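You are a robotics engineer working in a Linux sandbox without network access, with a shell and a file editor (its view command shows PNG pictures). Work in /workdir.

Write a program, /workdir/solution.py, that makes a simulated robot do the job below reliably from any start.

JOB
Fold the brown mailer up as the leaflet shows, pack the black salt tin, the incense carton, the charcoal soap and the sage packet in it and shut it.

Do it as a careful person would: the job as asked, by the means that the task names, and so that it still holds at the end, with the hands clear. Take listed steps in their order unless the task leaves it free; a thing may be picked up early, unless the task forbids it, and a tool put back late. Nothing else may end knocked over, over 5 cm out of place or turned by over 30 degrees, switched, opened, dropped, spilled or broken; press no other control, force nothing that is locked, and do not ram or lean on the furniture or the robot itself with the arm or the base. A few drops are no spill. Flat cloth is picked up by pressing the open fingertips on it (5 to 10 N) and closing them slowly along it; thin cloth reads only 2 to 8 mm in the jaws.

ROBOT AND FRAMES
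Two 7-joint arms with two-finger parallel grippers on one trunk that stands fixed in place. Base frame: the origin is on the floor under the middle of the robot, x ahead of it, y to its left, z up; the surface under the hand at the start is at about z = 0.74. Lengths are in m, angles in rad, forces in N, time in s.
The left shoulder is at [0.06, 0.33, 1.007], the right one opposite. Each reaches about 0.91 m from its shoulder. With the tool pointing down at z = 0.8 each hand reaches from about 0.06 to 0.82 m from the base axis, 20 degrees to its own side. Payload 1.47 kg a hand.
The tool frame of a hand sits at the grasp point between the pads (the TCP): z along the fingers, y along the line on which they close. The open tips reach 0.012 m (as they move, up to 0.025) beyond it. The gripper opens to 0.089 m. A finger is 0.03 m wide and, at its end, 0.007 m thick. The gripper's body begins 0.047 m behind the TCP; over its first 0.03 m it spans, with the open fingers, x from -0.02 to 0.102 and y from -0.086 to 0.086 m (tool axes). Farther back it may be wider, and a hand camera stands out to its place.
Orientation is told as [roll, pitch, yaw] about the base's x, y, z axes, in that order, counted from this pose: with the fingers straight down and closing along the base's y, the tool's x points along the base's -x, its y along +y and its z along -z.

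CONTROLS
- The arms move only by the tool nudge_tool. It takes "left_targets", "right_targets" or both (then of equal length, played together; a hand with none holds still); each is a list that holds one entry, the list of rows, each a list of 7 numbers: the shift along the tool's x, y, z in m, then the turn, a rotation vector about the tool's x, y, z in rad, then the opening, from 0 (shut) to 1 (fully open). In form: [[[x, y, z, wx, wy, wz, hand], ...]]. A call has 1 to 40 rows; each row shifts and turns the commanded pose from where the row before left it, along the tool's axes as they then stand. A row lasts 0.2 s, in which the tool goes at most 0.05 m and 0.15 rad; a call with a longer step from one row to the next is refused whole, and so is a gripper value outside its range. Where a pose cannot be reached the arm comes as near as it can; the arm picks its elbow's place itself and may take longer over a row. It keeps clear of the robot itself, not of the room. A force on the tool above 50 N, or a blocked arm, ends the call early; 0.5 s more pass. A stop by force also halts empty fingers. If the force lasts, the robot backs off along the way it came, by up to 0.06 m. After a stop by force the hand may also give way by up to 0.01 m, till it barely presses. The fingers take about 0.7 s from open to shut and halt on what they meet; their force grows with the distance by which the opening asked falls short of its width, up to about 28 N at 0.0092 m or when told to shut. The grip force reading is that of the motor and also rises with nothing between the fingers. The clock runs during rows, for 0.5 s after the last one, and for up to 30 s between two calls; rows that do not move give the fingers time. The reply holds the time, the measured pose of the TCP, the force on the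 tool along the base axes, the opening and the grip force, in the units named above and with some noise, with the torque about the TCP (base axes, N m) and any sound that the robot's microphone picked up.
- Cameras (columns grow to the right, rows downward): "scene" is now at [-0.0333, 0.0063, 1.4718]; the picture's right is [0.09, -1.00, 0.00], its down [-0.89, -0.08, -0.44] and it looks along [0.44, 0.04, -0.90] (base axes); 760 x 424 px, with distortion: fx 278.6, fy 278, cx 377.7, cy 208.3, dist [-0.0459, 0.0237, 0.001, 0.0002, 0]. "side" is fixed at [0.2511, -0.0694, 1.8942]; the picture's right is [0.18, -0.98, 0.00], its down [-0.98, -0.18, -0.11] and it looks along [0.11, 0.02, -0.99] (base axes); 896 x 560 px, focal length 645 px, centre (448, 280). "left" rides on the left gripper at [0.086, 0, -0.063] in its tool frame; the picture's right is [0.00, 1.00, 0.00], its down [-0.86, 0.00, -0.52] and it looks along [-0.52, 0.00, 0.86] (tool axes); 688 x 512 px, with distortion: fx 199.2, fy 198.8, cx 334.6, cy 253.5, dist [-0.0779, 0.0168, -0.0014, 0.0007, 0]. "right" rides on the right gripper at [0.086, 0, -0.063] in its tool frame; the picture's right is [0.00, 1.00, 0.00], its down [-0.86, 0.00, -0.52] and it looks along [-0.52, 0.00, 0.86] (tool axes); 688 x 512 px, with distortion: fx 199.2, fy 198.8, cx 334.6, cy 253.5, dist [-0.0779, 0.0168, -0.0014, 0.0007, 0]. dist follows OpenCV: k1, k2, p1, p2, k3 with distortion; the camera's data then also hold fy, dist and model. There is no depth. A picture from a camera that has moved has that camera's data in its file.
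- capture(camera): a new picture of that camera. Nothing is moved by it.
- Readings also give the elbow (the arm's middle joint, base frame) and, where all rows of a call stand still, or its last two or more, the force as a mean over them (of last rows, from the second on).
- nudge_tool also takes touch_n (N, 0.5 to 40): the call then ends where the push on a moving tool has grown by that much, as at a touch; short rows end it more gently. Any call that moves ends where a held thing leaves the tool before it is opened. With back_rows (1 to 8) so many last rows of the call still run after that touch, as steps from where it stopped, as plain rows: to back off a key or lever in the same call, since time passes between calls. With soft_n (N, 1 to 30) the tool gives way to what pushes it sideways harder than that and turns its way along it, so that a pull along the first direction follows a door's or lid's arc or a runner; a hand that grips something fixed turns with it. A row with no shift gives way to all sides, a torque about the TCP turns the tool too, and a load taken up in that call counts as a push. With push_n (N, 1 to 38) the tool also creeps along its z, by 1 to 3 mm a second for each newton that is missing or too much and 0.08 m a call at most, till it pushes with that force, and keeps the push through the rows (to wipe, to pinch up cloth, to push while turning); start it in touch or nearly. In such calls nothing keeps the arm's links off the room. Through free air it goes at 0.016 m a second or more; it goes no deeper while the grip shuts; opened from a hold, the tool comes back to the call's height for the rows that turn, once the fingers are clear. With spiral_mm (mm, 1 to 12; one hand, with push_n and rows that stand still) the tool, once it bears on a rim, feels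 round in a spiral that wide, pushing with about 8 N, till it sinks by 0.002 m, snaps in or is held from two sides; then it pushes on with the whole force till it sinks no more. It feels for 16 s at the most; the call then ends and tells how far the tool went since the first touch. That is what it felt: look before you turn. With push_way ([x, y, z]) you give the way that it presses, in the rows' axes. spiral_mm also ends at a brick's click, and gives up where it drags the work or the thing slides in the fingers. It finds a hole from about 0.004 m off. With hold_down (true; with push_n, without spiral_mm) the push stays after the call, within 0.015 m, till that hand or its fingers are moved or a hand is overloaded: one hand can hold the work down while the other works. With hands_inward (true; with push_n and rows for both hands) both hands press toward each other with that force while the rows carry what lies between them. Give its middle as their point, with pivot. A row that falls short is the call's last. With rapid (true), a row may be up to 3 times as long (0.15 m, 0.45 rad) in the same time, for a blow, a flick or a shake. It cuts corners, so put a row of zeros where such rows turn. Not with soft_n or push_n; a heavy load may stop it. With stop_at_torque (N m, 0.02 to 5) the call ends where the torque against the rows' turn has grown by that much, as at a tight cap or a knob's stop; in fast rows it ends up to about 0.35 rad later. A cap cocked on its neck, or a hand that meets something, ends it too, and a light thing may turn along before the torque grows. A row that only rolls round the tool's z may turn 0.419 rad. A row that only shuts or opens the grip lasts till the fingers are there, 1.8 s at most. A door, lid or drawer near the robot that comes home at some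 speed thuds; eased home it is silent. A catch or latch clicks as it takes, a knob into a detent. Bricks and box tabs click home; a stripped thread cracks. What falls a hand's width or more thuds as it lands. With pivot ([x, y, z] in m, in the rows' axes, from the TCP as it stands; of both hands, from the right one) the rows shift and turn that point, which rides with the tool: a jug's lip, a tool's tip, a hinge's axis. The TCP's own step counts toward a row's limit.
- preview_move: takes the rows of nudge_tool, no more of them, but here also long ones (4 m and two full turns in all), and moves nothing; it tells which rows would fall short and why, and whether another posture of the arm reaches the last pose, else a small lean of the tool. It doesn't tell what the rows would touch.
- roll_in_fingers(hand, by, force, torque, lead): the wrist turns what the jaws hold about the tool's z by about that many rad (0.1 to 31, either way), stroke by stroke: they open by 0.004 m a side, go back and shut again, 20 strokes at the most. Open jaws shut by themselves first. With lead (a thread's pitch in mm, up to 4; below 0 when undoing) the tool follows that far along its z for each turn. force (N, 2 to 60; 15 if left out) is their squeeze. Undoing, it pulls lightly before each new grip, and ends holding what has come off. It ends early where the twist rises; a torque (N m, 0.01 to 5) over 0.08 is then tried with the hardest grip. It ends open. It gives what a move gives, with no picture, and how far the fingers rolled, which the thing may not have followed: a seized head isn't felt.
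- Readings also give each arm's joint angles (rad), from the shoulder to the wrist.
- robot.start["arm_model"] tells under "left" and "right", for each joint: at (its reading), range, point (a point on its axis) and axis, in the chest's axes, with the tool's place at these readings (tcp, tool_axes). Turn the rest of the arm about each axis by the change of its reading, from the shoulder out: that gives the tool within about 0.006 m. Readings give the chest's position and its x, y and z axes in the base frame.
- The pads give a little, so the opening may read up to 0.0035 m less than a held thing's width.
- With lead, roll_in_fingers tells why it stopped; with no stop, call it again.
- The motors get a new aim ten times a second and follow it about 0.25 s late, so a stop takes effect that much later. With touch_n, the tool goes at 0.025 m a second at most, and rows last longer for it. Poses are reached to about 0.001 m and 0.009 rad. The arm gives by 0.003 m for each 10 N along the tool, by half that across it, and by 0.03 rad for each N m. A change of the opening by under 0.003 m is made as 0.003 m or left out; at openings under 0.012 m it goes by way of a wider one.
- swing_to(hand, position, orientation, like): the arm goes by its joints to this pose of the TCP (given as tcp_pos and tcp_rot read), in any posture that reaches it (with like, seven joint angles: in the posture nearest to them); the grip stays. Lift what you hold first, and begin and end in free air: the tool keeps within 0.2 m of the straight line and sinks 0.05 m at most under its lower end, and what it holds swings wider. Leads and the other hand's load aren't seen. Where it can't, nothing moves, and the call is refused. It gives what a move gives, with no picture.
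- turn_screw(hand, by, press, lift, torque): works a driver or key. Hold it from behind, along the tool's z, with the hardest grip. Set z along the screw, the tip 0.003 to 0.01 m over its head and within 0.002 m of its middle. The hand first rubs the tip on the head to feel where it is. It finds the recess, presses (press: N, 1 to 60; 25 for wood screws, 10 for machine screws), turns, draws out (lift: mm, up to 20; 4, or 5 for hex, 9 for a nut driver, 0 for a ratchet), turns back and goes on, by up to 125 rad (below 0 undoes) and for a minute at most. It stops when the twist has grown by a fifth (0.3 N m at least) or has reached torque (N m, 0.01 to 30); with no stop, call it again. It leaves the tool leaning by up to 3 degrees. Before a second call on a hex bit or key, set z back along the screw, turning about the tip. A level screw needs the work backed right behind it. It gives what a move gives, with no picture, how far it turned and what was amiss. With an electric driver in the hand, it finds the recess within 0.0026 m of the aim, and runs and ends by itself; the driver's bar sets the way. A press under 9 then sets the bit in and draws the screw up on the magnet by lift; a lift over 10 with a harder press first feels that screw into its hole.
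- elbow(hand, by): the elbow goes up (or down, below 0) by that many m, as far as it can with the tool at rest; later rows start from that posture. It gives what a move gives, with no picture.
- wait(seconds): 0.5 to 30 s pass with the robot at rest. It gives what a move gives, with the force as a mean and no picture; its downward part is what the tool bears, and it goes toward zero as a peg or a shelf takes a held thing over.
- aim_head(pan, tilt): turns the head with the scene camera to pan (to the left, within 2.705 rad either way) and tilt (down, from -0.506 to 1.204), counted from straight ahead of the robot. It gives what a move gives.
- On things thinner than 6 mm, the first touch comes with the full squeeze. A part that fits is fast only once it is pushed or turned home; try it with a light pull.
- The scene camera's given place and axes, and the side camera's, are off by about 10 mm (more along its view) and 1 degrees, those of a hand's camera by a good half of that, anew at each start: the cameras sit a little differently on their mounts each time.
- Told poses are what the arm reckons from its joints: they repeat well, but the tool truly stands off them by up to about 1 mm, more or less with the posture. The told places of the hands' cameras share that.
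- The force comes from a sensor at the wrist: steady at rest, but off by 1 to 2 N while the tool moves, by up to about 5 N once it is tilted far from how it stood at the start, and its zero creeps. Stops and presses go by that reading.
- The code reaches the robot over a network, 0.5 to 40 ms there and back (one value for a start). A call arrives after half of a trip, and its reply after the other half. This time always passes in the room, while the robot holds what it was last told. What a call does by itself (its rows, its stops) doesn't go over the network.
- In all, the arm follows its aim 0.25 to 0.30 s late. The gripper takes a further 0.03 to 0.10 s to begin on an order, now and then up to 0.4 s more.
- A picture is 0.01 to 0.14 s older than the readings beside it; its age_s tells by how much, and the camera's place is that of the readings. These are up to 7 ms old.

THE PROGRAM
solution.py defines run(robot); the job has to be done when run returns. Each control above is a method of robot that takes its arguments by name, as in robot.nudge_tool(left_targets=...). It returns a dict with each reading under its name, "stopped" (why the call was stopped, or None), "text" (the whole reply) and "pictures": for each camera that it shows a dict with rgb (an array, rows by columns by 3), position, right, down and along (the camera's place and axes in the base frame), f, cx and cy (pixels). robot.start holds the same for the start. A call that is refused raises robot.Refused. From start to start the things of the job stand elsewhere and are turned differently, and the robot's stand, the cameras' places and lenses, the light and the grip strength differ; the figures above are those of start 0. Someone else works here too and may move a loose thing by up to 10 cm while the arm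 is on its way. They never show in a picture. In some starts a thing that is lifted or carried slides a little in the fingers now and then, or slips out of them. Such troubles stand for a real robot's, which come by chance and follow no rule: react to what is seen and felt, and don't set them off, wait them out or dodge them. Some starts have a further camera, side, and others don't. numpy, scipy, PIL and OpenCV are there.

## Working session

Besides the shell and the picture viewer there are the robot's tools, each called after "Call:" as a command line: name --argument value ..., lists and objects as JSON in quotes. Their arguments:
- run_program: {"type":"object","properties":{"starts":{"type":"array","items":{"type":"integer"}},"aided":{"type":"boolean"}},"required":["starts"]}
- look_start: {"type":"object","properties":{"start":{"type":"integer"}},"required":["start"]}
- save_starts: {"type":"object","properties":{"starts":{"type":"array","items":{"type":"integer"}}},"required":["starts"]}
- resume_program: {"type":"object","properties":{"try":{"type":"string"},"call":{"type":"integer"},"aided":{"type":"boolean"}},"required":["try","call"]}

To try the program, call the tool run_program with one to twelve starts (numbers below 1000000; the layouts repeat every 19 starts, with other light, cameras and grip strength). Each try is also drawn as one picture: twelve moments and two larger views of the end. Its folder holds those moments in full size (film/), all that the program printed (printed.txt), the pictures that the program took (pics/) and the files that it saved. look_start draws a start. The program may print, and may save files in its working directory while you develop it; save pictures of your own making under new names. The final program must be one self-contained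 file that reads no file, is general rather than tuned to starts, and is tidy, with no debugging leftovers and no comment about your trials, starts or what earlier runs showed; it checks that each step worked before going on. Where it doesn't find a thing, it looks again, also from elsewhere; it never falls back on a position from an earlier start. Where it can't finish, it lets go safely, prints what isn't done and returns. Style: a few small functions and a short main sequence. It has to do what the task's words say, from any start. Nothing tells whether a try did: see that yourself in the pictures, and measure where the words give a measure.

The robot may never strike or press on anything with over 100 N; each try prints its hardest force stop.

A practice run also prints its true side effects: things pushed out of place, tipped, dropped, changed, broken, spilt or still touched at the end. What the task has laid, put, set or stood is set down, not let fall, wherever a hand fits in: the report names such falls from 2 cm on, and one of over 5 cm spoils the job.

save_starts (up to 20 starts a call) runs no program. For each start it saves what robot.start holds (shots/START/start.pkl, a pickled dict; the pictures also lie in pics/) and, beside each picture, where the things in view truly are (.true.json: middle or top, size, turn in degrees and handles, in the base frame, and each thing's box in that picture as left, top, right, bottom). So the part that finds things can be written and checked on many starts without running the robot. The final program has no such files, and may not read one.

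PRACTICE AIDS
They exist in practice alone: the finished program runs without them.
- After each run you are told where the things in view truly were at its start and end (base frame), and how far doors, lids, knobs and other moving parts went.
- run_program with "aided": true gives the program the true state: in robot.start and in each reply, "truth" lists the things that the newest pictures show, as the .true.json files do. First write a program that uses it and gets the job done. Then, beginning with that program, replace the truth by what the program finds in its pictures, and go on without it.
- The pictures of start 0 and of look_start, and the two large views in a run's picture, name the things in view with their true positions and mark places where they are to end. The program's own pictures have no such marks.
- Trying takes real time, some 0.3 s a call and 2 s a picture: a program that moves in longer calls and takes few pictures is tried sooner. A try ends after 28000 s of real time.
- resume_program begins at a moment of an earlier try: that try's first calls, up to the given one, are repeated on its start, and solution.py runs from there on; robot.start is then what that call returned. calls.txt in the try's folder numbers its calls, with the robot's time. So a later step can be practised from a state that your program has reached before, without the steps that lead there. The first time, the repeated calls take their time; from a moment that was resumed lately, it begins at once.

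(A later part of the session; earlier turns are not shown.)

```bash
cd /workdir; ls dev dev/f; wc -l dev/f/*; cat dev/mkf.sh; cat dev/f/core.py dev/f/frame.py
```

```text
dev:
box.py
core.py
data.py
dbg.py
e1.py
e10.py
e11.py
e12.py
e13.py
e14.py
e15.py
e16.py
e17.py
e18.py
e19.py
e2.py
e20.py
e21.py
e22.py
e23.py
e24.py
e3.py
e4.py
e5.py
e6.py
e7.py
e8.py
e9.py
f
fake.py
fold.py
frame.py
jl.py
keep
kin.py
last.sh
lib0.py
log.sh
mk.sh
mkf.sh
mont.py
pack.py
py
room.py
see.py
shut.py
simik.py
vis.py

dev/f:
cheat.py
core.py
fold.py
frame.py
hook.py
mailer.py
main.py
pack.py
room.py
see.py
shut.py
    1 dev/f/cheat.py
  171 dev/f/core.py
  199 dev/f/fold.py
   40 dev/f/frame.py
   88 dev/f/hook.py
   88 dev/f/mailer.py
   17 dev/f/main.py
   93 dev/f/pack.py
  126 dev/f/room.py
  194 dev/f/see.py
   86 dev/f/shut.py
 1103 total
#!/bin/bash
cd /workdir/dev/f; cat core.py frame.py see.py room.py mailer.py pack.py fold.py shut.py main.py "$@" > /workdir/solution.py; python3 -m py_compile /workdir/solution.py && echo ok
from itertools import permutations

import cv2
import numpy as np
from scipy.optimize import least_squares
from scipy.spatial import cKDTree
from scipy.spatial.transform import Rotation

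HANDS = ('left', 'right')
SIDE = {'left': 1, 'right': -1}
OTHER = {'left': 'right', 'right': 'left'}
OUT = {'left': -90, 'right': 90}    # yaw at which a hand's camera is on its outer side
DOWN = np.diag([-1., 1., -1.])      # tool axes with the fingers straight down
FULL = 0.0888                       # widest opening


class Stuck(Exception):
    """A step did not work."""


def vec(*v):
    return np.array(v, float)


def rot(axis, deg):
    return Rotation.from_euler(axis, deg, degrees=True).as_matrix()


def rotvec(R):
    return Rotation.from_matrix(R).as_rotvec()


def turned(v):
    return Rotation.from_rotvec(v).as_matrix()


def reach(gap):
    """How far the fingertips stand beyond the TCP at this opening."""
    return np.sqrt(.055 ** 2 - (gap / 2 - .0089) ** 2) - .0299


class Arm:
    """Kinematics of one arm, from the robot's own model."""

    def __init__(self, model, chest):
        self.at, self.range = np.array(model['at']), np.array(model['range'])
        self.points = np.array(model['point']) + chest
        self.axes = np.array(model['axis']) / np.linalg.norm(model['axis'], axis=1)[:, None]
        self.tcp = np.array(model['tcp']) + chest
        self.R = Rotation.from_matrix(np.array(model['tool_axes']).T).as_matrix()

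    def forward(self, q):
        R, t, points, axes = np.eye(3), np.zeros(3), [], []
        for point, axis, Q in zip(self.points, self.axes, turned(self.axes * (q - self.at)[:, None])):
            points.append(R @ point + t)
            axes.append(R @ axis)
            t, R = t + R @ (point - Q @ point), R @ Q
        p, points, axes = R @ self.tcp + t, np.array(points), np.array(axes)
        return p, R @ self.R, np.vstack([np.cross(axes, p - points).T, axes.T]), points

    def solve(self, p, R):
        """Joint angles for a pose, with the elbow up and no farther out than the shoulder; and how badly they do."""
        out = p - R[:, 2] * .2 - self.points[0]
        q = vec(np.arctan2(out[1], out[0]) * self.axes[0][2], 0, 0, 2.2, 0, 1, 0)
        q[6] = rotvec(self.forward(q)[1].T @ R)[2] * np.sign(self.axes[6] @ self.R[:, 2])
        for across in (vec(-out[1], out[0], 0) / np.hypot(*out[:2]), vec(0, 1, 0)):
            for _ in range(60):
                a, B, J, points = self.forward(q)
                err = np.r_[p - a, .3 * rotvec(R @ B.T), (points[0] - points[3]) @ across]
                if np.abs(err).max() < 1e-4:
                    break
                J = np.vstack([J[:3], .3 * J[3:], np.cross(J[3:].T, points[3] - points) @ across * (np.arange(7) < 3)])
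                step = J.T @ np.linalg.solve(J @ J.T + 2e-4 * np.eye(7), err)
                q += step * min(1, .4 / np.abs(step).max())
            if abs(points[3][1]) < max(abs(points[0][1]), abs(points[4][1])) + .01:
                break
        q[[4, 6]] = (q[[4, 6]] + np.pi) % (2 * np.pi) - np.pi
        margin = np.minimum(q - self.range[:, 0], self.range[:, 1] - q)
        return q, np.abs(err).max() + .1 * np.maximum(0, .2 - margin).sum()


class Hands:
    """Both hands, moved by absolute poses (position, axes, opening) in the base frame."""

    def __init__(self, robot):
        self.robot, self.now = robot, robot.start
        chest = np.array(robot.start['chest position'])
        self.arm = {h: Arm(robot.start['arm_model'][h], chest) for h in HANDS}
        self.aim = {h: self.pose(h) for h in HANDS}
        self.gap = {h: self.now[h + '_opening'] for h in HANDS}
        self.mount = {h: np.zeros(6) for h in HANDS}
        self.clicks = 0

    def view(self, hand):
        return View(self.robot.capture(camera=hand)['pictures'][hand], self.mount[hand])

    def pose(self, hand):
        R = Rotation.from_euler('xyz', self.now[hand + '_tcp_rot']).as_matrix() @ DOWN
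        return np.array(self.now[hand + '_tcp_pos']), R

    def force(self, hand):
        return np.array(self.now[hand + '_force'])

    def rows(self, hand, way, step, turn):
        (p, R), gap, out = self.aim[hand], self.gap[hand], []
        for q, Q, g in way:
            spin = rotvec(R.T @ Q)
            n = int(max(1, np.ceil(np.linalg.norm(q - p) / step - 1e-6), np.ceil(np.linalg.norm(spin) / turn)))
            out += [(p + (q - p) * t, R @ turned(spin * t), gap + (g - gap) * t) for t in np.arange(1, n + 1) / n]
            p, R, gap = q, Q, g
        return out

    def go(self, step=.04, turn=.13, left=None, right=None, **options):
        """Lead one or both hands through lists of poses; True if the call was stopped early."""
        ways = {h: self.rows(h, w, step, turn) for h, w in zip(HANDS, (left, right)) if w}
        count = max(map(len, ways.values()))
        for first in range(0, count, 40):
            targets = {}
            for hand, way in ways.items():
                (p, R), rows = self.aim[hand], []
                for q, Q, gap in (way + way[-1:] * (count - len(way)))[first:first + 40]:
                    rows.append([*(R.T @ (q - p)), *rotvec(R.T @ Q), np.clip(gap / FULL, 0, 1)])
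                    p, R = q, Q
                self.aim[hand], self.gap[hand] = (p, R), gap
                targets[hand + '_targets'] = [np.array(rows).tolist()]
            self.now = self.robot.nudge_tool(**targets, **options)
            self.clicks += str(self.now.get('heard')).count('click')
            if self.now['stopped'] or 'push_n' in options:
                self.aim.update({h: self.pose(h) for h in ways})
            if self.now['stopped']:
                return True
        return False

    def move(self, hand, way, **options):
        return self.go(**{hand: way}, **options)

    def here(self, hand, shift=(0, 0, 0), gap=None):
        p, R = self.aim[hand]
        return p + shift, R, self.gap[hand] if gap is None else gap

    def swing(self, hand, pose):
        """Go by the joints to a pose in free air, in the elbow-up posture."""
        p, R, gap = pose
        self.now = self.robot.swing_to(hand=hand, position=p.tolist(), like=self.arm[hand].solve(p, R)[0].tolist(),
                                       orientation=Rotation.from_matrix(R @ DOWN).as_euler('xyz').tolist())
        self.aim[hand] = self.pose(hand) if self.now['stopped'] else (p, R)

    def touch(self, hand, shift, force=3, step=.04):
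        return self.move(hand, [self.here(hand, shift)], touch_n=force, step=step)

    def settle(self, hand, pose):
        """Go to a pose in free air and take up any difference between the robot's aim and ours."""
        self.move(hand, [pose])
        self.aim[hand] = self.pose(hand)
        self.move(hand, [pose])

    def rise(self, hand, to):
        """Straight up till the TCP is at this height."""
        for _ in range(3):
            lack = to - self.pose(hand)[0][2]
            if lack > .005:
                self.move(hand, [self.here(hand, (0, 0, lack))])
                self.aim[hand] = self.pose(hand)

    def hold_down(self, hand, force=20):
        """Press on what lies just under the fingertips, without pushing it aside, and keep pressing."""
        self.touch(hand, (0, 0, -.03))
        down = dict(push_way=(self.aim[hand][1].T @ vec(0, 0, -1)).tolist(), hold_down=True)
        for share in (.5, 1, 1):
            ease = self.force(hand) * vec(1, 1, 0) * (2 if share == 1 and self.force(hand)[2] < .7 * force else 1) * .0005
            self.move(hand, [self.here(hand, ease)] * 5, push_n=force * share, **down)


class Frame:
    """Axes u, v, z at a place (x, y, yaw) on the table."""

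    def __init__(self, place):
        self.place = np.array(place, float)

    @property
    def R(self):
        return rot('z', self.place[2])

    def point(self, u, v, z):
        return vec(*self.place[:2], TABLE) + self.R @ vec(u, v, z)

    def pose(self, at, yaw=0, lean=(0, 0), gap=0., finger=0):
        """The pose that puts a fingertip (-1, 1, or 0 for between them) at a point; the wrist leans toward u, v."""
        R = self.R @ turned(np.radians([-lean[1], lean[0], 0])) @ rot('z', yaw) @ DOWN
        return self.point(*at) - R @ vec(0, finger * gap / 2, reach(gap)), R, gap

    def tip(self, pose, gap, finger=0):
        return self.R.T @ (pose[0] + pose[1] @ vec(0, finger * gap / 2, reach(gap)) - self.point(0, 0, 0))


class Crease:
    """A level crease of the mailer, worked by the outer finger of a hand that closes across it."""

    def __init__(self, frame, at, out, yaw):
        self.frame, self.at, self.out, self.yaw = frame, vec(*at), vec(*out), yaw
        self.finger = np.sign(rot('z', yaw)[:2, 1] @ self.out)

    def place(self, d, z, lean=3, gap=FULL):
        return self.frame.pose((*(self.at + self.out * d), z), self.yaw, self.out * lean, gap, self.finger)

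    def arc(self, r, deg, lean=3, gap=FULL, z=0.):
        return self.place(r * np.cos(np.radians(deg)), z + r * np.sin(np.radians(deg)), lean, gap)

    def tip(self, pose, gap=FULL):
        p = self.frame.tip(pose, gap, self.finger)
        return (p[:2] - self.at) @ self.out, p[2]
```

```bash
cd /workdir; cat dev/f/see.py dev/f/room.py
```

```text
TABLE = .74         # height of the table top
BOARD = .003        # thickness of the mailer's board


def mirrored(half):
    return half + [(u, -v) for u, v in half[::-1]]


# The blank, laid flat: for each panel the one it hangs on, a point and the direction of that crease, and its outline.
PANELS = {
    'floor': (None, None, None, mirrored([(-.0563, .0932), (.0563, .0932)])),
    'front': ('floor', (-.0563, 0), (0, 1), mirrored([(-.111, .003), (-.1195, .01), (-.1195, .0898), (-.0563, .0898)])),
    'back': ('floor', (.0563, 0), (0, -1), mirrored([(.0563, .0898), (.1195, .0898)])),
    'lid': ('back', (.1195, 0), (0, -1), mirrored([(.1195, .082), (.229, .082)])),
    'tuck': ('lid', (.229, 0), (0, -1), mirrored([(.229, .077), (.269, .077), (.28, .072), (.2855, .061)]))}
for side, s in SIDE.items():
    for name, parent, outline in (
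            ('wall', 'floor', [(-.058, .0932), (-.058, .1564), (.058, .1564), (.058, .0932)]),
            ('rim', side + ' wall', [(-.054, .1564), (-.054, .1631), (.054, .1631), (.054, .1564)]),
            ('lining', side + ' rim', [(-.054, .1631), (-.0505, .225), (.0505, .225), (.054, .1631)]),
            ('front ear', 'front', [(-.1163, .0898), (-.1163, .12), (-.1, .1423), (-.06, .1423), (-.06, .0898)]),
            ('back ear', 'back', [(.06, .0898), (.06, .1423), (.1, .1423), (.1163, .12), (.1163, .0898)]),
            ('wing', 'lid', [(.1215, .082), (.127, .101), (.137, .114), (.153, .127), (.169, .136), (.204, .136), (.2215, .082)])):
        PANELS[f'{side} {name}'] = (parent, (0, s * outline[0][1]), (s, 0), [(u, s * v) for u, v in outline[::s]])


def along(outline, step):
    """Points along a clockwise outline, and the outward direction at each."""
    points, outward = [], []
    for a, b in zip(np.array(outline), np.roll(outline, -1, 0)):
        n = int(max(1, np.linalg.norm(b - a) / step))
        points += [(*(a + (b - a) * (i + .5) / n), 0) for i in range(n)]
        outward += [vec(a[1] - b[1], b[0] - a[0], 0) / np.linalg.norm(b - a)] * n
    return np.array(points), np.array(outward)


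EDGES = {name: along(panel[3], .005) for name, panel in PANELS.items()}


def panels(place, angles):
    """Axes and origin of each panel, with the floor at place (x, y, yaw) and the creases folded by these angles."""
    out = {'floor': (rot('z', place[2]), vec(*place[:2], TABLE + BOARD / 2))}
    for name, (parent, point, axis, _) in list(PANELS.items())[1:]:
        (R, t), Q, point = out[parent], turned(np.radians(angles.get(name, 0)) * vec(*axis, 0)), vec(*point, 0)
        out[name] = R @ Q, t + R @ (point - Q @ point)
    return out


def edges(place, angles):
    """Points on all panels' edges, with the outward direction and the panel's normal at each."""
    parts = [(EDGES[n][0] @ R.T + t, EDGES[n][1] @ R.T, np.tile(R[:, 2], (len(EDGES[n][0]), 1))) for n, (R, t) in panels(place, angles).items()]
    return [np.vstack(p) for p in zip(*parts)]


class View:
    """A picture from a hand's camera. Its mounting error (shift and turn) is shared by all its views."""

    def __init__(self, picture, mount):
        self.mount, self.position = mount, np.array(picture['position'])
        self.axes = np.array([picture[k] for k in ('right', 'down', 'along')])
        self.focal, self.centre = vec(picture['f'], picture.get('fy', picture['f'])), vec(picture['cx'], picture['cy'])
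        self.dist = picture.get('dist', [0] * 5)
        self.rgb = cv2.GaussianBlur(picture['rgb'].astype(np.float32), (0, 0), .6)
        red, _, blue = cv2.split(self.rgb)
        self.brown, self.shade = (red - blue) / (red + blue + 40), np.log(self.rgb + 20)
        table = self.sample(self.shade, self.project(np.mgrid[.3:.7:20j, -.5:.5:50j, TABLE:1].T.reshape(1, -1, 3)))[0]
        table = table[table[:, 1] > 4.5]
        if len(table):
            self.shade -= np.median(table[np.argsort(table[:, 0] - table[:, 2])[:len(table) // 2 + 1]], 0)

    def project(self, points):
        X = ((points - self.position) @ self.axes.T - self.mount[:3]) @ turned(self.mount[3:])
        x, y = (X[..., i] / np.maximum(X[..., 2], .01) for i in (0, 1))
        (k1, k2, p1, p2, k3), r = self.dist, x * x + y * y
        bent = np.stack([x * k + 2 * p1 * x * y + p2 * (r + 2 * x * x), y * k + p1 * (r + 2 * y * y) + 2 * p2 * x * y], -1)
        return np.clip(bent * self.focal + self.centre, -2000, 2000)

    def sample(self, image, pixels):
        """The image's values at these pixels; NaN beyond its border."""
        grid = pixels.reshape(-1, pixels.shape[-2], 2).astype(np.float32)
        out = cv2.remap(image, grid, None, cv2.INTER_LINEAR, borderValue=[np.nan] * 4)
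        return out.reshape(pixels.shape[:-1] + image.shape[2:])

    def across(self, points, outward, normal):
        """Pixels of edge points, and the outward direction across the edge in the picture."""
        at = self.project(points)
        run = self.project(points + np.cross(normal, outward) * 1e-4) - at
        way = run[..., ::-1] * (1, -1) / (np.linalg.norm(run, axis=-1, keepdims=True) + 1e-12)
        return at, way * np.sign(((self.project(points + outward * 1e-4) - at) * way).sum(-1, keepdims=True))

    def outline(self, place, angles, span):
        """Match the mailer's outline with the brown in the picture: which edge points, on which face, lie where."""
        points, outward, normal = edges(place, angles)
        at, way = self.across(points, outward, normal)
        face = np.sign(((self.project(points + normal * 1e-4) - at) * way).sum(1, keepdims=True)) * BOARD / 2
        cover = np.zeros_like(self.brown)
        for part in np.split(at, np.cumsum([len(e[0]) for e in EDGES.values()])[:-1]):
            cv2.fillConvexPoly(cover, cv2.convexHull(np.round(part * 16).astype(np.int32)), 1, shift=4)
        at, steps = self.project(points + normal * face), np.arange(-span - 1.5, span + 1.6, .5)
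        line = at[:, None] + way[:, None] * steps[:, None]
        brown = self.sample(self.brown, line)
        fall = np.nan_to_num(brown[:, :-4] - brown[:, 4:])
        best = fall[:, 1:-1].argmax(1) + 1
        a, b, c = (fall[np.arange(len(at)), best + i] for i in (-1, 0, 1))
        offset = steps[best + 2] + .25 * (c - a) / np.maximum(2 * b - a - c, 1e-6)
        good = (b > .06) & (b >= np.maximum(a, c)) & (self.sample(cover, line)[:, steps >= 2].max(1) == 0)
        return good, face[good], (at + way * offset[:, None])[good], way[good]


def fit_mailer(views, place, angles, loose=(), mounts=(), spans=(10, 5, 3, 2)):
    """Bring the model's outline onto the pictures; frees the place, the loose angles and the given camera mounts."""
    angles, count = dict(angles), len(loose)
    first = np.r_[place, [angles.get(n, 0) for n in loose], np.ravel(mounts)]
    scale = np.r_[.01, .01, 5, [5] * count, [.006, .006, .006, .012, .012, .012] * len(mounts)]

    def misses(x, matches):
        state = first + x * scale
        angles.update(zip(loose, state[3:]))
        for mount, value in zip(mounts, state[3 + count:].reshape(-1, 6)):
            mount[:] = value
        points, _, normal = edges(state[:3], angles)
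        return np.concatenate([((v.project(points[good] + normal[good] * face) - at) * way).sum(1)
                               for v, (good, face, at, way) in zip(views, matches)] + [x * .3])

    x = np.zeros(len(first))
    for span in spans:
        matches = [v.outline((first + x * scale)[:3], angles, span) for v in views]
        x = least_squares(misses, x, args=(matches,), loss='cauchy', f_scale=span / 4, max_nfev=8).x
        miss = misses(x, matches)[:-len(x)]
    return (first + x * scale)[:3], angles, miss, matches


def search_mailer(views, angles, place, spread):
    """Rough place of the mailer within this spread (x, y, yaw): where brown lies inside its edges and none outside."""
    points, outward, _ = (part[::7] for part in edges((0, 0, 0), angles))
    for step in (vec(.02, .02, 8), vec(.005, .005, 2)):
        xs, ys, yaws = (np.arange(c - h, c + h + d / 2, d) for c, h, d in zip(place, spread, step))
        shifts, best = np.stack(np.meshgrid(xs, ys, [0]), -1).reshape(-1, 1, 3), -np.inf
        probes = np.vstack([points - outward * step[0] * .8, points + outward * step[0] * .8])
        for yaw in yaws:
            brown = np.array([v.sample(v.brown, v.project(probes @ rot('z', yaw).T + shifts)) for v in views])
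            score = np.nan_to_num(np.clip(brown / .1 - 1, 0, 1), nan=.5).sum(0) @ np.repeat([1, -.6], len(points))
            if score.max() > best:
                best, place = score.max(), vec(*shifts[score.argmax(), 0, :2], yaw)
        spread = step
    return place


def block(long, wide):
    return mirrored([(-long / 2, wide / 2), (long / 2, wide / 2)])


def placed(points, place):
    return np.array(points)[..., :2] @ rot('z', place[2])[:2, :2].T + place[:2]


class Map:
    """What the views show of a level patch, seen from straight above: its edges and its colour."""

    def __init__(self, views, centre, half, z, cell):
        axes = [np.arange(c - h, c + h, cell) for c, h in zip(centre, half)]
        self.cell, self.grid = cell, np.stack(np.meshgrid(*axes, [z], indexing='ij'), -1)[:, :, 0]
        shades = np.array([view.sample(view.shade, view.project(self.grid)) for view in views])
        slope = (np.gradient(shades, axis=1) + 1j * np.gradient(shades, axis=2)) * (1 / cell)
        edges = (slope ** 2).sum(-1) * (1 / ((np.abs(slope) ** 2).sum(-1) + 30 ** 2))
        self.edges = np.nansum(edges, 0) / np.maximum(np.isfinite(edges).sum(0), 1)
        self.colour = np.ma.median(np.ma.masked_invalid(shades), 0).filled(0)

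    def like(self, colour):
        """How near each spot comes to this colour, from 0 to 1; brightness counts less, as things may glare."""
        off = cv2.GaussianBlur(self.colour, (0, 0), .005 / self.cell) - colour
        light = off.mean(-1)
        return 1 / (1 + ((off - light[..., None]) ** 2).sum(-1) / .12 ** 2 + (light / .4) ** 2)

    def match(self, outline, yaws, tint=None, allowed=1):
        """Score and place (x, y, yaw) at which an outline fits best the edges and, if given, a map of its tint."""
        def total(image, kernel):
            return cv2.filter2D(image.astype(np.float32), -1, kernel.astype(np.float32), borderType=cv2.BORDER_CONSTANT)

        size, best = int(np.linalg.norm(outline, axis=1).max() / self.cell) + 3, (-1, None)
        for yaw in yaws:
            area = np.zeros((2 * size + 1,) * 2, np.float32)
            corners = placed(outline, vec(0, 0, yaw)) / self.cell + size
            cv2.fillPoly(area, [np.round(corners[:, ::-1] * 16).astype(np.int32)], 1, shift=4)
            du, dv = np.gradient(cv2.GaussianBlur(area, (0, 0), .7))
            rim = (du + 1j * dv) ** 2 / (du ** 2 + dv ** 2).sum()
            score = (total(self.edges.real, rim.real) + total(self.edges.imag, rim.imag)) * allowed
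            if tint is not None:
                score *= total(tint, area / area.sum())
            if score.max() > best[0]:
                best = score.max(), vec(*self.grid.reshape(-1, 3)[score.argmax(), :2], yaw)
        return best


class Good:
    """One of the things to be packed: its shape and colour, how it is held and where it goes."""

    def __init__(self, name, outline, colour, width, spot, ahead, lean):
        self.name, self.outline, self.colour, self.width = name, outline, colour, width
        self.spot, self.ahead, self.lean = spot, ahead, lean
        self.round, self.place = len(outline) > 4, None


HIGH = .019         # height of all four things
DISC = [(.0245 * np.cos(a), -.0245 * np.sin(a)) for a in np.arange(24) * np.pi / 12]
DESK, STAND = (.58, 1.23), (.193, .42)      # sizes of the table and of the leaflet's foot


def goods():
    """In the order of packing. The jaws close along each outline's second axis; colours are relative to the table's."""
    return [Good('incense carton', block(.066, .036), (-.12, -.39, -.1), .036, (.016, .031), .012, -8),
            Good('charcoal soap', block(.06, .038), (.12, .12, .09), .038, (.018, -.031), .012, -9),
            Good('sage packet', block(.03, .072), (-.09, 0, -.21), .072, (-.031, 0), 0, 0),
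            Good('black salt tin', DISC, (-.58, -.65, -.77), .049, (.016, 0), 0, -15)]


def apart(points, others):
    """Distance from each point to the nearest of the others, seen from above."""
    return cKDTree(np.reshape(others, (-1, np.shape(others)[-1]))[:, :2]).query(np.array(points)[..., :2])[0]


BODY = vec(*[(x, s * y, z) for s in (1, -1) for x, y, z in (        # corners of a hand and its camera, in tool axes
    (.105, .022, -.056), (.018, .086, -.045), (-.018, .086, -.045), (.037, .05, -.077), (-.058, .02, -.077), (-.04, .05, -.077))])
BLANK = edges((0, 0, 0), {})[0][::3]
BESIDE = np.mgrid[-.05:.131:.02, -.32:.321:.02].T.reshape(-1, 2)    # where the hands work low down beside the mailer


class Room:
    """The table, the walls round it, the leaflet's stand and the things to be packed."""

    def __init__(self, views, blank):
        self.goods = goods()
        top = Map(views, (.5, 0), (.45, .85), TABLE, .005)
        self.desk = top.match(block(*DESK), [0])[1]
        self.front = self.desk[0] - DESK[0] / 2
        warm = np.clip((top.colour[..., 0] - top.colour[..., 2]) / .1, 0, 1) * (apart(top.grid, placed(BLANK, blank)) > .055)
        on_desk = (np.abs(top.grid[..., :2] - self.desk[:2]) < np.subtract(DESK, STAND) / 2 + .02).all(-1)
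        self.stand = top.match(block(*STAND), range(-30, 31, 2), warm, on_desk)[1] - (.01, -.007, 0)

    def free(self, points):
        """How far points keep from the walls and the leaflet, which leans back."""
        h = points[..., 2] - TABLE if points.shape[-1] > 2 else 0
        u, v = np.moveaxis((points[..., :2] - self.stand[:2]) @ rot('z', self.stand[2])[:2, :2], -1, 0)
        leaflet = np.maximum(np.maximum(.5 * h - u - STAND[0] / 2, np.abs(v) - STAND[1] / 2), h - .28)
        return np.minimum(leaflet, np.minimum(self.front + DESK[0] - points[..., 0], DESK[1] / 2 - np.abs(points[..., 1] - self.desk[1])))

    def find(self, good, views, centre=None, half=.15, z=TABLE + HIGH):
        """Look for a thing's top on the whole table or round a spot; its place, or None."""
        centre, half = (self.desk, np.divide(DESK, 2)) if centre is None else (centre, (half, half))
        top = Map(views, centre, half, z, .0025)
        score, place = top.match(good.outline, [0] if good.round else range(0, 180, 10), top.like(good.colour) ** 2, self.free(top.grid) > .02)
        if score < .1:
            return None
        top = Map(views, place, (.06, .06), z, .0007)
        return top.match(good.outline, [0] if good.round else place[2] + np.arange(-8, 9, 2), None, apart(top.grid, [place]) < .008)[1]


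def arm_length(hand, points):
    return np.hypot(points[..., 0] - .06, points[..., 1] - SIDE[hand] * .33)


def work_place(room):
    """Where the mailer is best folded: square to the robot, in easy reach, with room for the hands all round."""
    def fault(place):
        sides = room.free(placed([(u, v) for u in (-.05, .09) for v in np.arange(-.3, .41, .05)], place)).min()
        return (max(0, .02 - sides) + max(0, .035 - room.free(placed(BLANK, place)).min())
                + max(0, arm_length('left', placed((.3, .025), place)) - .71) + .02 * np.hypot(place[0] - .39, place[1] - .03))

    return min((vec(room.front + x, y, 0) for x in np.arange(.14, .205, .01) for y in np.arange(-.05, .2, .01)), key=fault)


def slide_path(room, start, end):
    """Places through which the flat blank can slide, bowed aside as far as the leaflet and the walls demand."""
    end = end + (0, 0, 360 * np.round((start[2] - end[2]) / 360))
    t = np.linspace(0, 1, 25)[:, None]
    bow = np.minimum(1, 4 * np.minimum(t, 1 - t))

    def fault(path):
        points = np.array([placed(BLANK[::2], p) for p in path])
        free, over = room.free(points).min(1), room.front - points[..., 0].min(1)
        return (np.maximum(0, min(.02, free[0]) - free).sum() + np.maximum(0, over - max(.05, over[0])).sum() * .3
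                + .02 * np.linalg.norm(np.diff(path[:, :2], axis=0), axis=1).sum())

    return min((start + (end - start) * t + bow * (x, y, 0) for x in np.arange(-4, 4) * .025 for y in np.arange(-2, 7) * .025), key=fault)


PRESS = [(-.09, .05), (-.09, -.05), (.175, 0), (.255, 0), (0, .195), (0, -.195), (0, .125), (0, -.125)]


def stroke(room, path):
    """Two spots on the blank for the left and the right hand, and how much of the path they can take it along."""
    def usable(hand, spot):
        at = np.array([placed(spot, p) for p in path])
        p, R, _ = Frame((0, 0, 0)).pose((0, 0, 0), OUT[hand])
        body = (p + BODY * (1, .6, 1) @ R.T) + np.pad(at, ((0, 0), (0, 1)))[:, None]
        return ((at[:, 0] > room.front + .03) & (room.free(body).min(1) > .025) & (np.abs(arm_length(hand, at) - .47) < .21)
                & (SIDE[hand] * at[:, 1] > -.12)), at

    options = []
    for a, c in permutations(PRESS, 2):
        (left, p), (right, q) = usable('left', a), usable('right', c)
        span = np.linalg.norm(p[0] - q[0])
        good = left & right & (p[:, 1] - q[:, 1] > .16) & (np.abs(path[:, 2] - path[0, 2]) < 50) & (span > .24)
        options.append((np.cumprod(good).sum(), span, a, c))
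    count, _, a, c = max(options)
    return {'left': a, 'right': c}, path[:count]


def parking(room, good, busy):
    """The nearest free spot for a thing that lies in the way, and the hand that reaches both."""
    spots = np.mgrid[room.front + .05:.7:.01, -.55:.55:.01].T.reshape(-1, 2)
    others, options = [g.place for g in room.goods if g is not good], []
    for hand in HANDS:
        lacks = [.08 - apart(spots, busy), .11 - apart(spots, others), .125 - room.free(spots), np.abs(arm_length(hand, spots) - .46) - .17,
                 -.05 - SIDE[hand] * spots[:, 1], -.05 - SIDE[hand] * good.place[1], arm_length(hand, good.place) - .68]
        fault = sum(np.maximum(0, lack) for lack in lacks) + .02 * apart(spots, [good.place])
        options.append((fault.min(), hand, spots[fault.argmin()]))
    return min(options)[1:]
```

```bash
cd /workdir; cat dev/f/mailer.py dev/f/pack.py dev/f/main.py
```

```text
class Mailer(Frame):
    """The mailer as last seen: its origin is under the middle of its floor, u points to the lid, v to the left."""

    def __init__(self, b, place):
        super().__init__(place)
        self.b, self.angles = b, {}

    def look(self, expected=()):
        """Take a picture with each hand and bring the place and the folded creases up to date."""
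        self.angles.update(expected)
        views = [self.b.view(h) for h in HANDS]
        self.place, self.angles, _, _ = fit_mailer(views, self.place, self.angles, list(self.angles))


def survey(b):
    """Pictures of the whole table from both hands, each turned four ways."""
    views = []
    for hand in HANDS:
        b.rise(hand, TABLE + .38)
    for x, y, z, yaw in ((.36, .22, .39, 15), (.38, .25, .36, 90), (.36, .22, .29, 180), (.34, .18, .27, 270)):
        for hand in HANDS:
            b.swing(hand, Frame((0, 0, 0)).pose((x, SIDE[hand] * y, z), SIDE[hand] * yaw, (0, 0), FULL))
        views += [b.view(h) for h in HANDS]
    return views


def calibrate(b, views):
    """Find the flat blank, and from its known shape how the cameras sit on the hands."""
    place = search_mailer(views[:2], {}, vec(.45, 0, 0), vec(.24, .4, 176))
    return fit_mailer(views, place, {}, mounts=list(b.mount.values()), spans=(12, 8, 4, 2, 2))[0]


def home(b, hand, M, yaw=None, over=.12):
    """Take a hand up and out to its own side, open it and set its posture afresh."""
    b.rise(hand, TABLE + over)
    p, R, gap = M.pose((-.03, SIDE[hand] * .26, .2), OUT[hand] if yaw is None else yaw, (0, 0), FULL)
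    if abs(b.now[hand + '_joint angles'][6]) > 2:
        b.move(hand, [b.here(hand, (0, 0, max(0, p[2] - b.aim[hand][0][2])), gap)])
    else:
        Q = b.aim[hand][1]
        b.move(hand, [(p, turned(np.cross(Q[:, 2], R[:, 2])) @ Q, gap)])
    b.swing(hand, (p, R, gap))


def slide(b, spots, path, force=9):
    """Press on the blank with both hands and take it along a path."""
    def poses(places, z):
        return {h: [Frame((*placed(spots[h], p), 0)).pose((0, 0, z[h]), OUT[h]) for p in places] for h in HANDS}

    b.go(**poses(path[:1], dict.fromkeys(HANDS, .17)))
    for hand in HANDS:
        b.swing(hand, b.here(hand))
    b.go(**poses(path[:1], dict.fromkeys(HANDS, .02)))
    b.go(**poses(path[:1], dict.fromkeys(HANDS, -.005)), touch_n=3)
    z = {h: Frame(path[0]).tip(b.pose(h), 0)[2] for h in HANDS}
    for _ in range(3):
        z = {h: z[h] - (force - b.force(h)[2]) * .0004 for h in HANDS}
        b.go(**poses(path[[0] * 3], z))
    b.go(**poses(path, z), step=.01)
    b.go(**poses(path[-1:], dict.fromkeys(HANDS, .17)))


def make_room(b, M, room):
    """Slide the blank to where it can be folded, and first put aside what lies in the way."""
    work = Frame(work_place(room))
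    for _ in range(14):
        off = np.hypot(*(M.place - work.place)[:2]) > .01 or abs((M.place[2] + 180) % 360 - 180) > 3
        path = slide_path(room, M.place, work.place) if off else M.place[None]
        busy = np.vstack([placed(BLANK, p) for p in path] + [placed(BESIDE, path[-1])])
        in_the_way = [g for g in room.goods if apart(g.place, busy) < .06]
        if in_the_way:
            park(b, room, in_the_way[0], busy)
        elif off:
            for hand in HANDS:
                home(b, hand, work)
            spots, path = stroke(room, path)
            if len(path) < 2:
                break
            slide(b, spots, path)
            for hand in HANDS:
                home(b, hand, work)
            M.place = search_mailer([b.view(h) for h in HANDS], {}, path[-1], vec(.1, .1, 32))
            M.look()
        else:
            return
    raise Stuck('there is no room to fold the mailer')


GRIP = .011         # height of the fingertips over the foot of a thing that they hold


def grip_pose(good, place, z, gap):
    return Frame(place).pose((-good.ahead, 0, z), 0, (good.lean, 0), gap)


def best_grip(b, room, good, hand, spots=()):
    """The thing's place with the yaw at which the hand is freest, there and at any further spots."""
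    others = [placed(along(g.outline, .01)[0], g.place) for g in room.goods if g is not good and g.place is not None] or [(0, 0)]

    def fault(yaw):
        total = .005 * abs((SIDE[hand] * yaw + 140) % 360 - 180) / 180
        for spot in (good.place, *spots):
            p, R, gap = grip_pose(good, (*spot[:2], yaw), GRIP, min(good.width + .03, FULL))
            tips = p + vec(*[(x, y, .02) for x in (-.015, 0, .015) for y in (-gap / 2 - .006, gap / 2 + .006)]) @ R.T
            total += (max(0, .025 - room.free(np.vstack([tips, p + BODY @ R.T])).min()) + max(0, .015 - apart(tips, np.vstack(others)).min())
                      + b.arm[hand].solve(p, R)[1])
        return total

    return vec(*good.place[:2], min(good.place[2] + np.arange(0, 360, 20 if good.round else 180), key=fault))


def pick(b, room, good, hand, spots=()):
    """Look at a thing from close by, grip it and lift it a little; returns the place of the grip."""
    wide = min(good.width + .03, FULL)
    for _ in range(5):
        place = best_grip(b, room, good, hand, spots)
        b.rise(hand, TABLE + .21)
        b.swing(hand, grip_pose(good, place, .2, FULL))
        b.move(hand, [grip_pose(good, place, .09, FULL)])
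        seen = room.find(good, [b.view(hand)], place)
        if seen is None:
            raise Stuck(f'the {good.name} is not to be seen')
        good.place = seen
        turn = 0 if good.round else (seen[2] - place[2] + 90) % 180 - 90
        if np.hypot(*(seen - place)[:2]) > .015 or abs(turn) > 12:
            continue
        place = vec(*seen[:2], place[2] + turn)
        b.move(hand, [grip_pose(good, place, .035, wide)])
        if b.move(hand, [grip_pose(good, place, GRIP, wide)], touch_n=6):
            continue
        b.move(hand, [grip_pose(good, place, GRIP, gap) for gap in [good.width + .004] + [good.width - .003] * 5])
        b.move(hand, [grip_pose(good, place, .04, good.width - .003)], step=.015)
        return place
    raise Stuck(f'the {good.name} could not be picked up')


def set_down(b, good, hand, place, floor=0.):
    """Lower a held thing till it stands, let go and rise."""
    b.move(hand, [grip_pose(good, place, floor + GRIP + .01, b.gap[hand])], step=.02)
    b.move(hand, [grip_pose(good, place, floor + GRIP - .001, b.gap[hand])], step=.002, touch_n=4)
    b.move(hand, [b.here(hand, gap=good.width + .005)] * 4)
    b.move(hand, [grip_pose(good, place, z, good.width + .005) for z in (.035, .09)], step=.01)


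def park(b, room, good, busy):
    hand, spot = parking(room, good, busy)
    place = vec(*spot, pick(b, room, good, hand, [spot])[2])
    b.move(hand, [grip_pose(good, place, .04, b.gap[hand])], step=.02)
    set_down(b, good, hand, place)
    good.place = place


def spread(b, hand, M):
    """Push the carton and the soap apart by opening the fingers between them, to make room for the tin."""
    def at(z, gap):
        return M.pose((.016, 0, z), 0, (-14, 0), gap)

    b.move(hand, [at(.05, 0)] * 4)
    b.move(hand, [at(.013, g) for g in (0, *np.arange(.004, .063, .004), .062, .062, .062, .055)] + [at(.09, .05)], step=.01)


def pack(b, M, room, good):
    hand = 'left' if good.place[1] > M.place[1] else 'right'
    s = SIDE[hand]
    pick(b, room, good, hand)
    gap = b.gap[hand]
    b.move(hand, [b.here(hand, (0, 0, .09))], step=.02)
    b.swing(hand, M.pose((-.04, s * .24, .13), s * 30, (good.lean, 0), gap))
    place = vec(*placed(good.spot, M.place), M.place[2])
    b.move(hand, [M.pose((-.025, s * .08, .1), 0, (good.lean, 0), gap), grip_pose(good, place, .09, gap)], step=.03)
    M.look()
    set_down(b, good, hand, vec(*placed(good.spot, M.place), M.place[2]), BOARD)
    good.place = None
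    if 'soap' in good.name:
        spread(b, hand, M)
    b.move(hand, [M.pose((-.03, 0, .13), 0, (-8, 0), b.gap[hand])])
    b.move(hand, [b.here(hand, gap=FULL)] * 2)
    M.look()
    home(b, hand, M, s * 40)


def run(robot):
    b = Hands(robot)
    views = survey(b)
    M = Mailer(b, calibrate(b, views))
    room = Room(views, M.place)
    for good in room.goods:
        good.place = room.find(good, views)
    make_room(b, M, room)
    M.place = calibrate(b, survey(b))
    fold_up(b, M)
    for good in room.goods:
        pack(b, M, room, good)
    for hand in HANDS:
        fold_wing(b, hand, M)
    shut(b, M)
```

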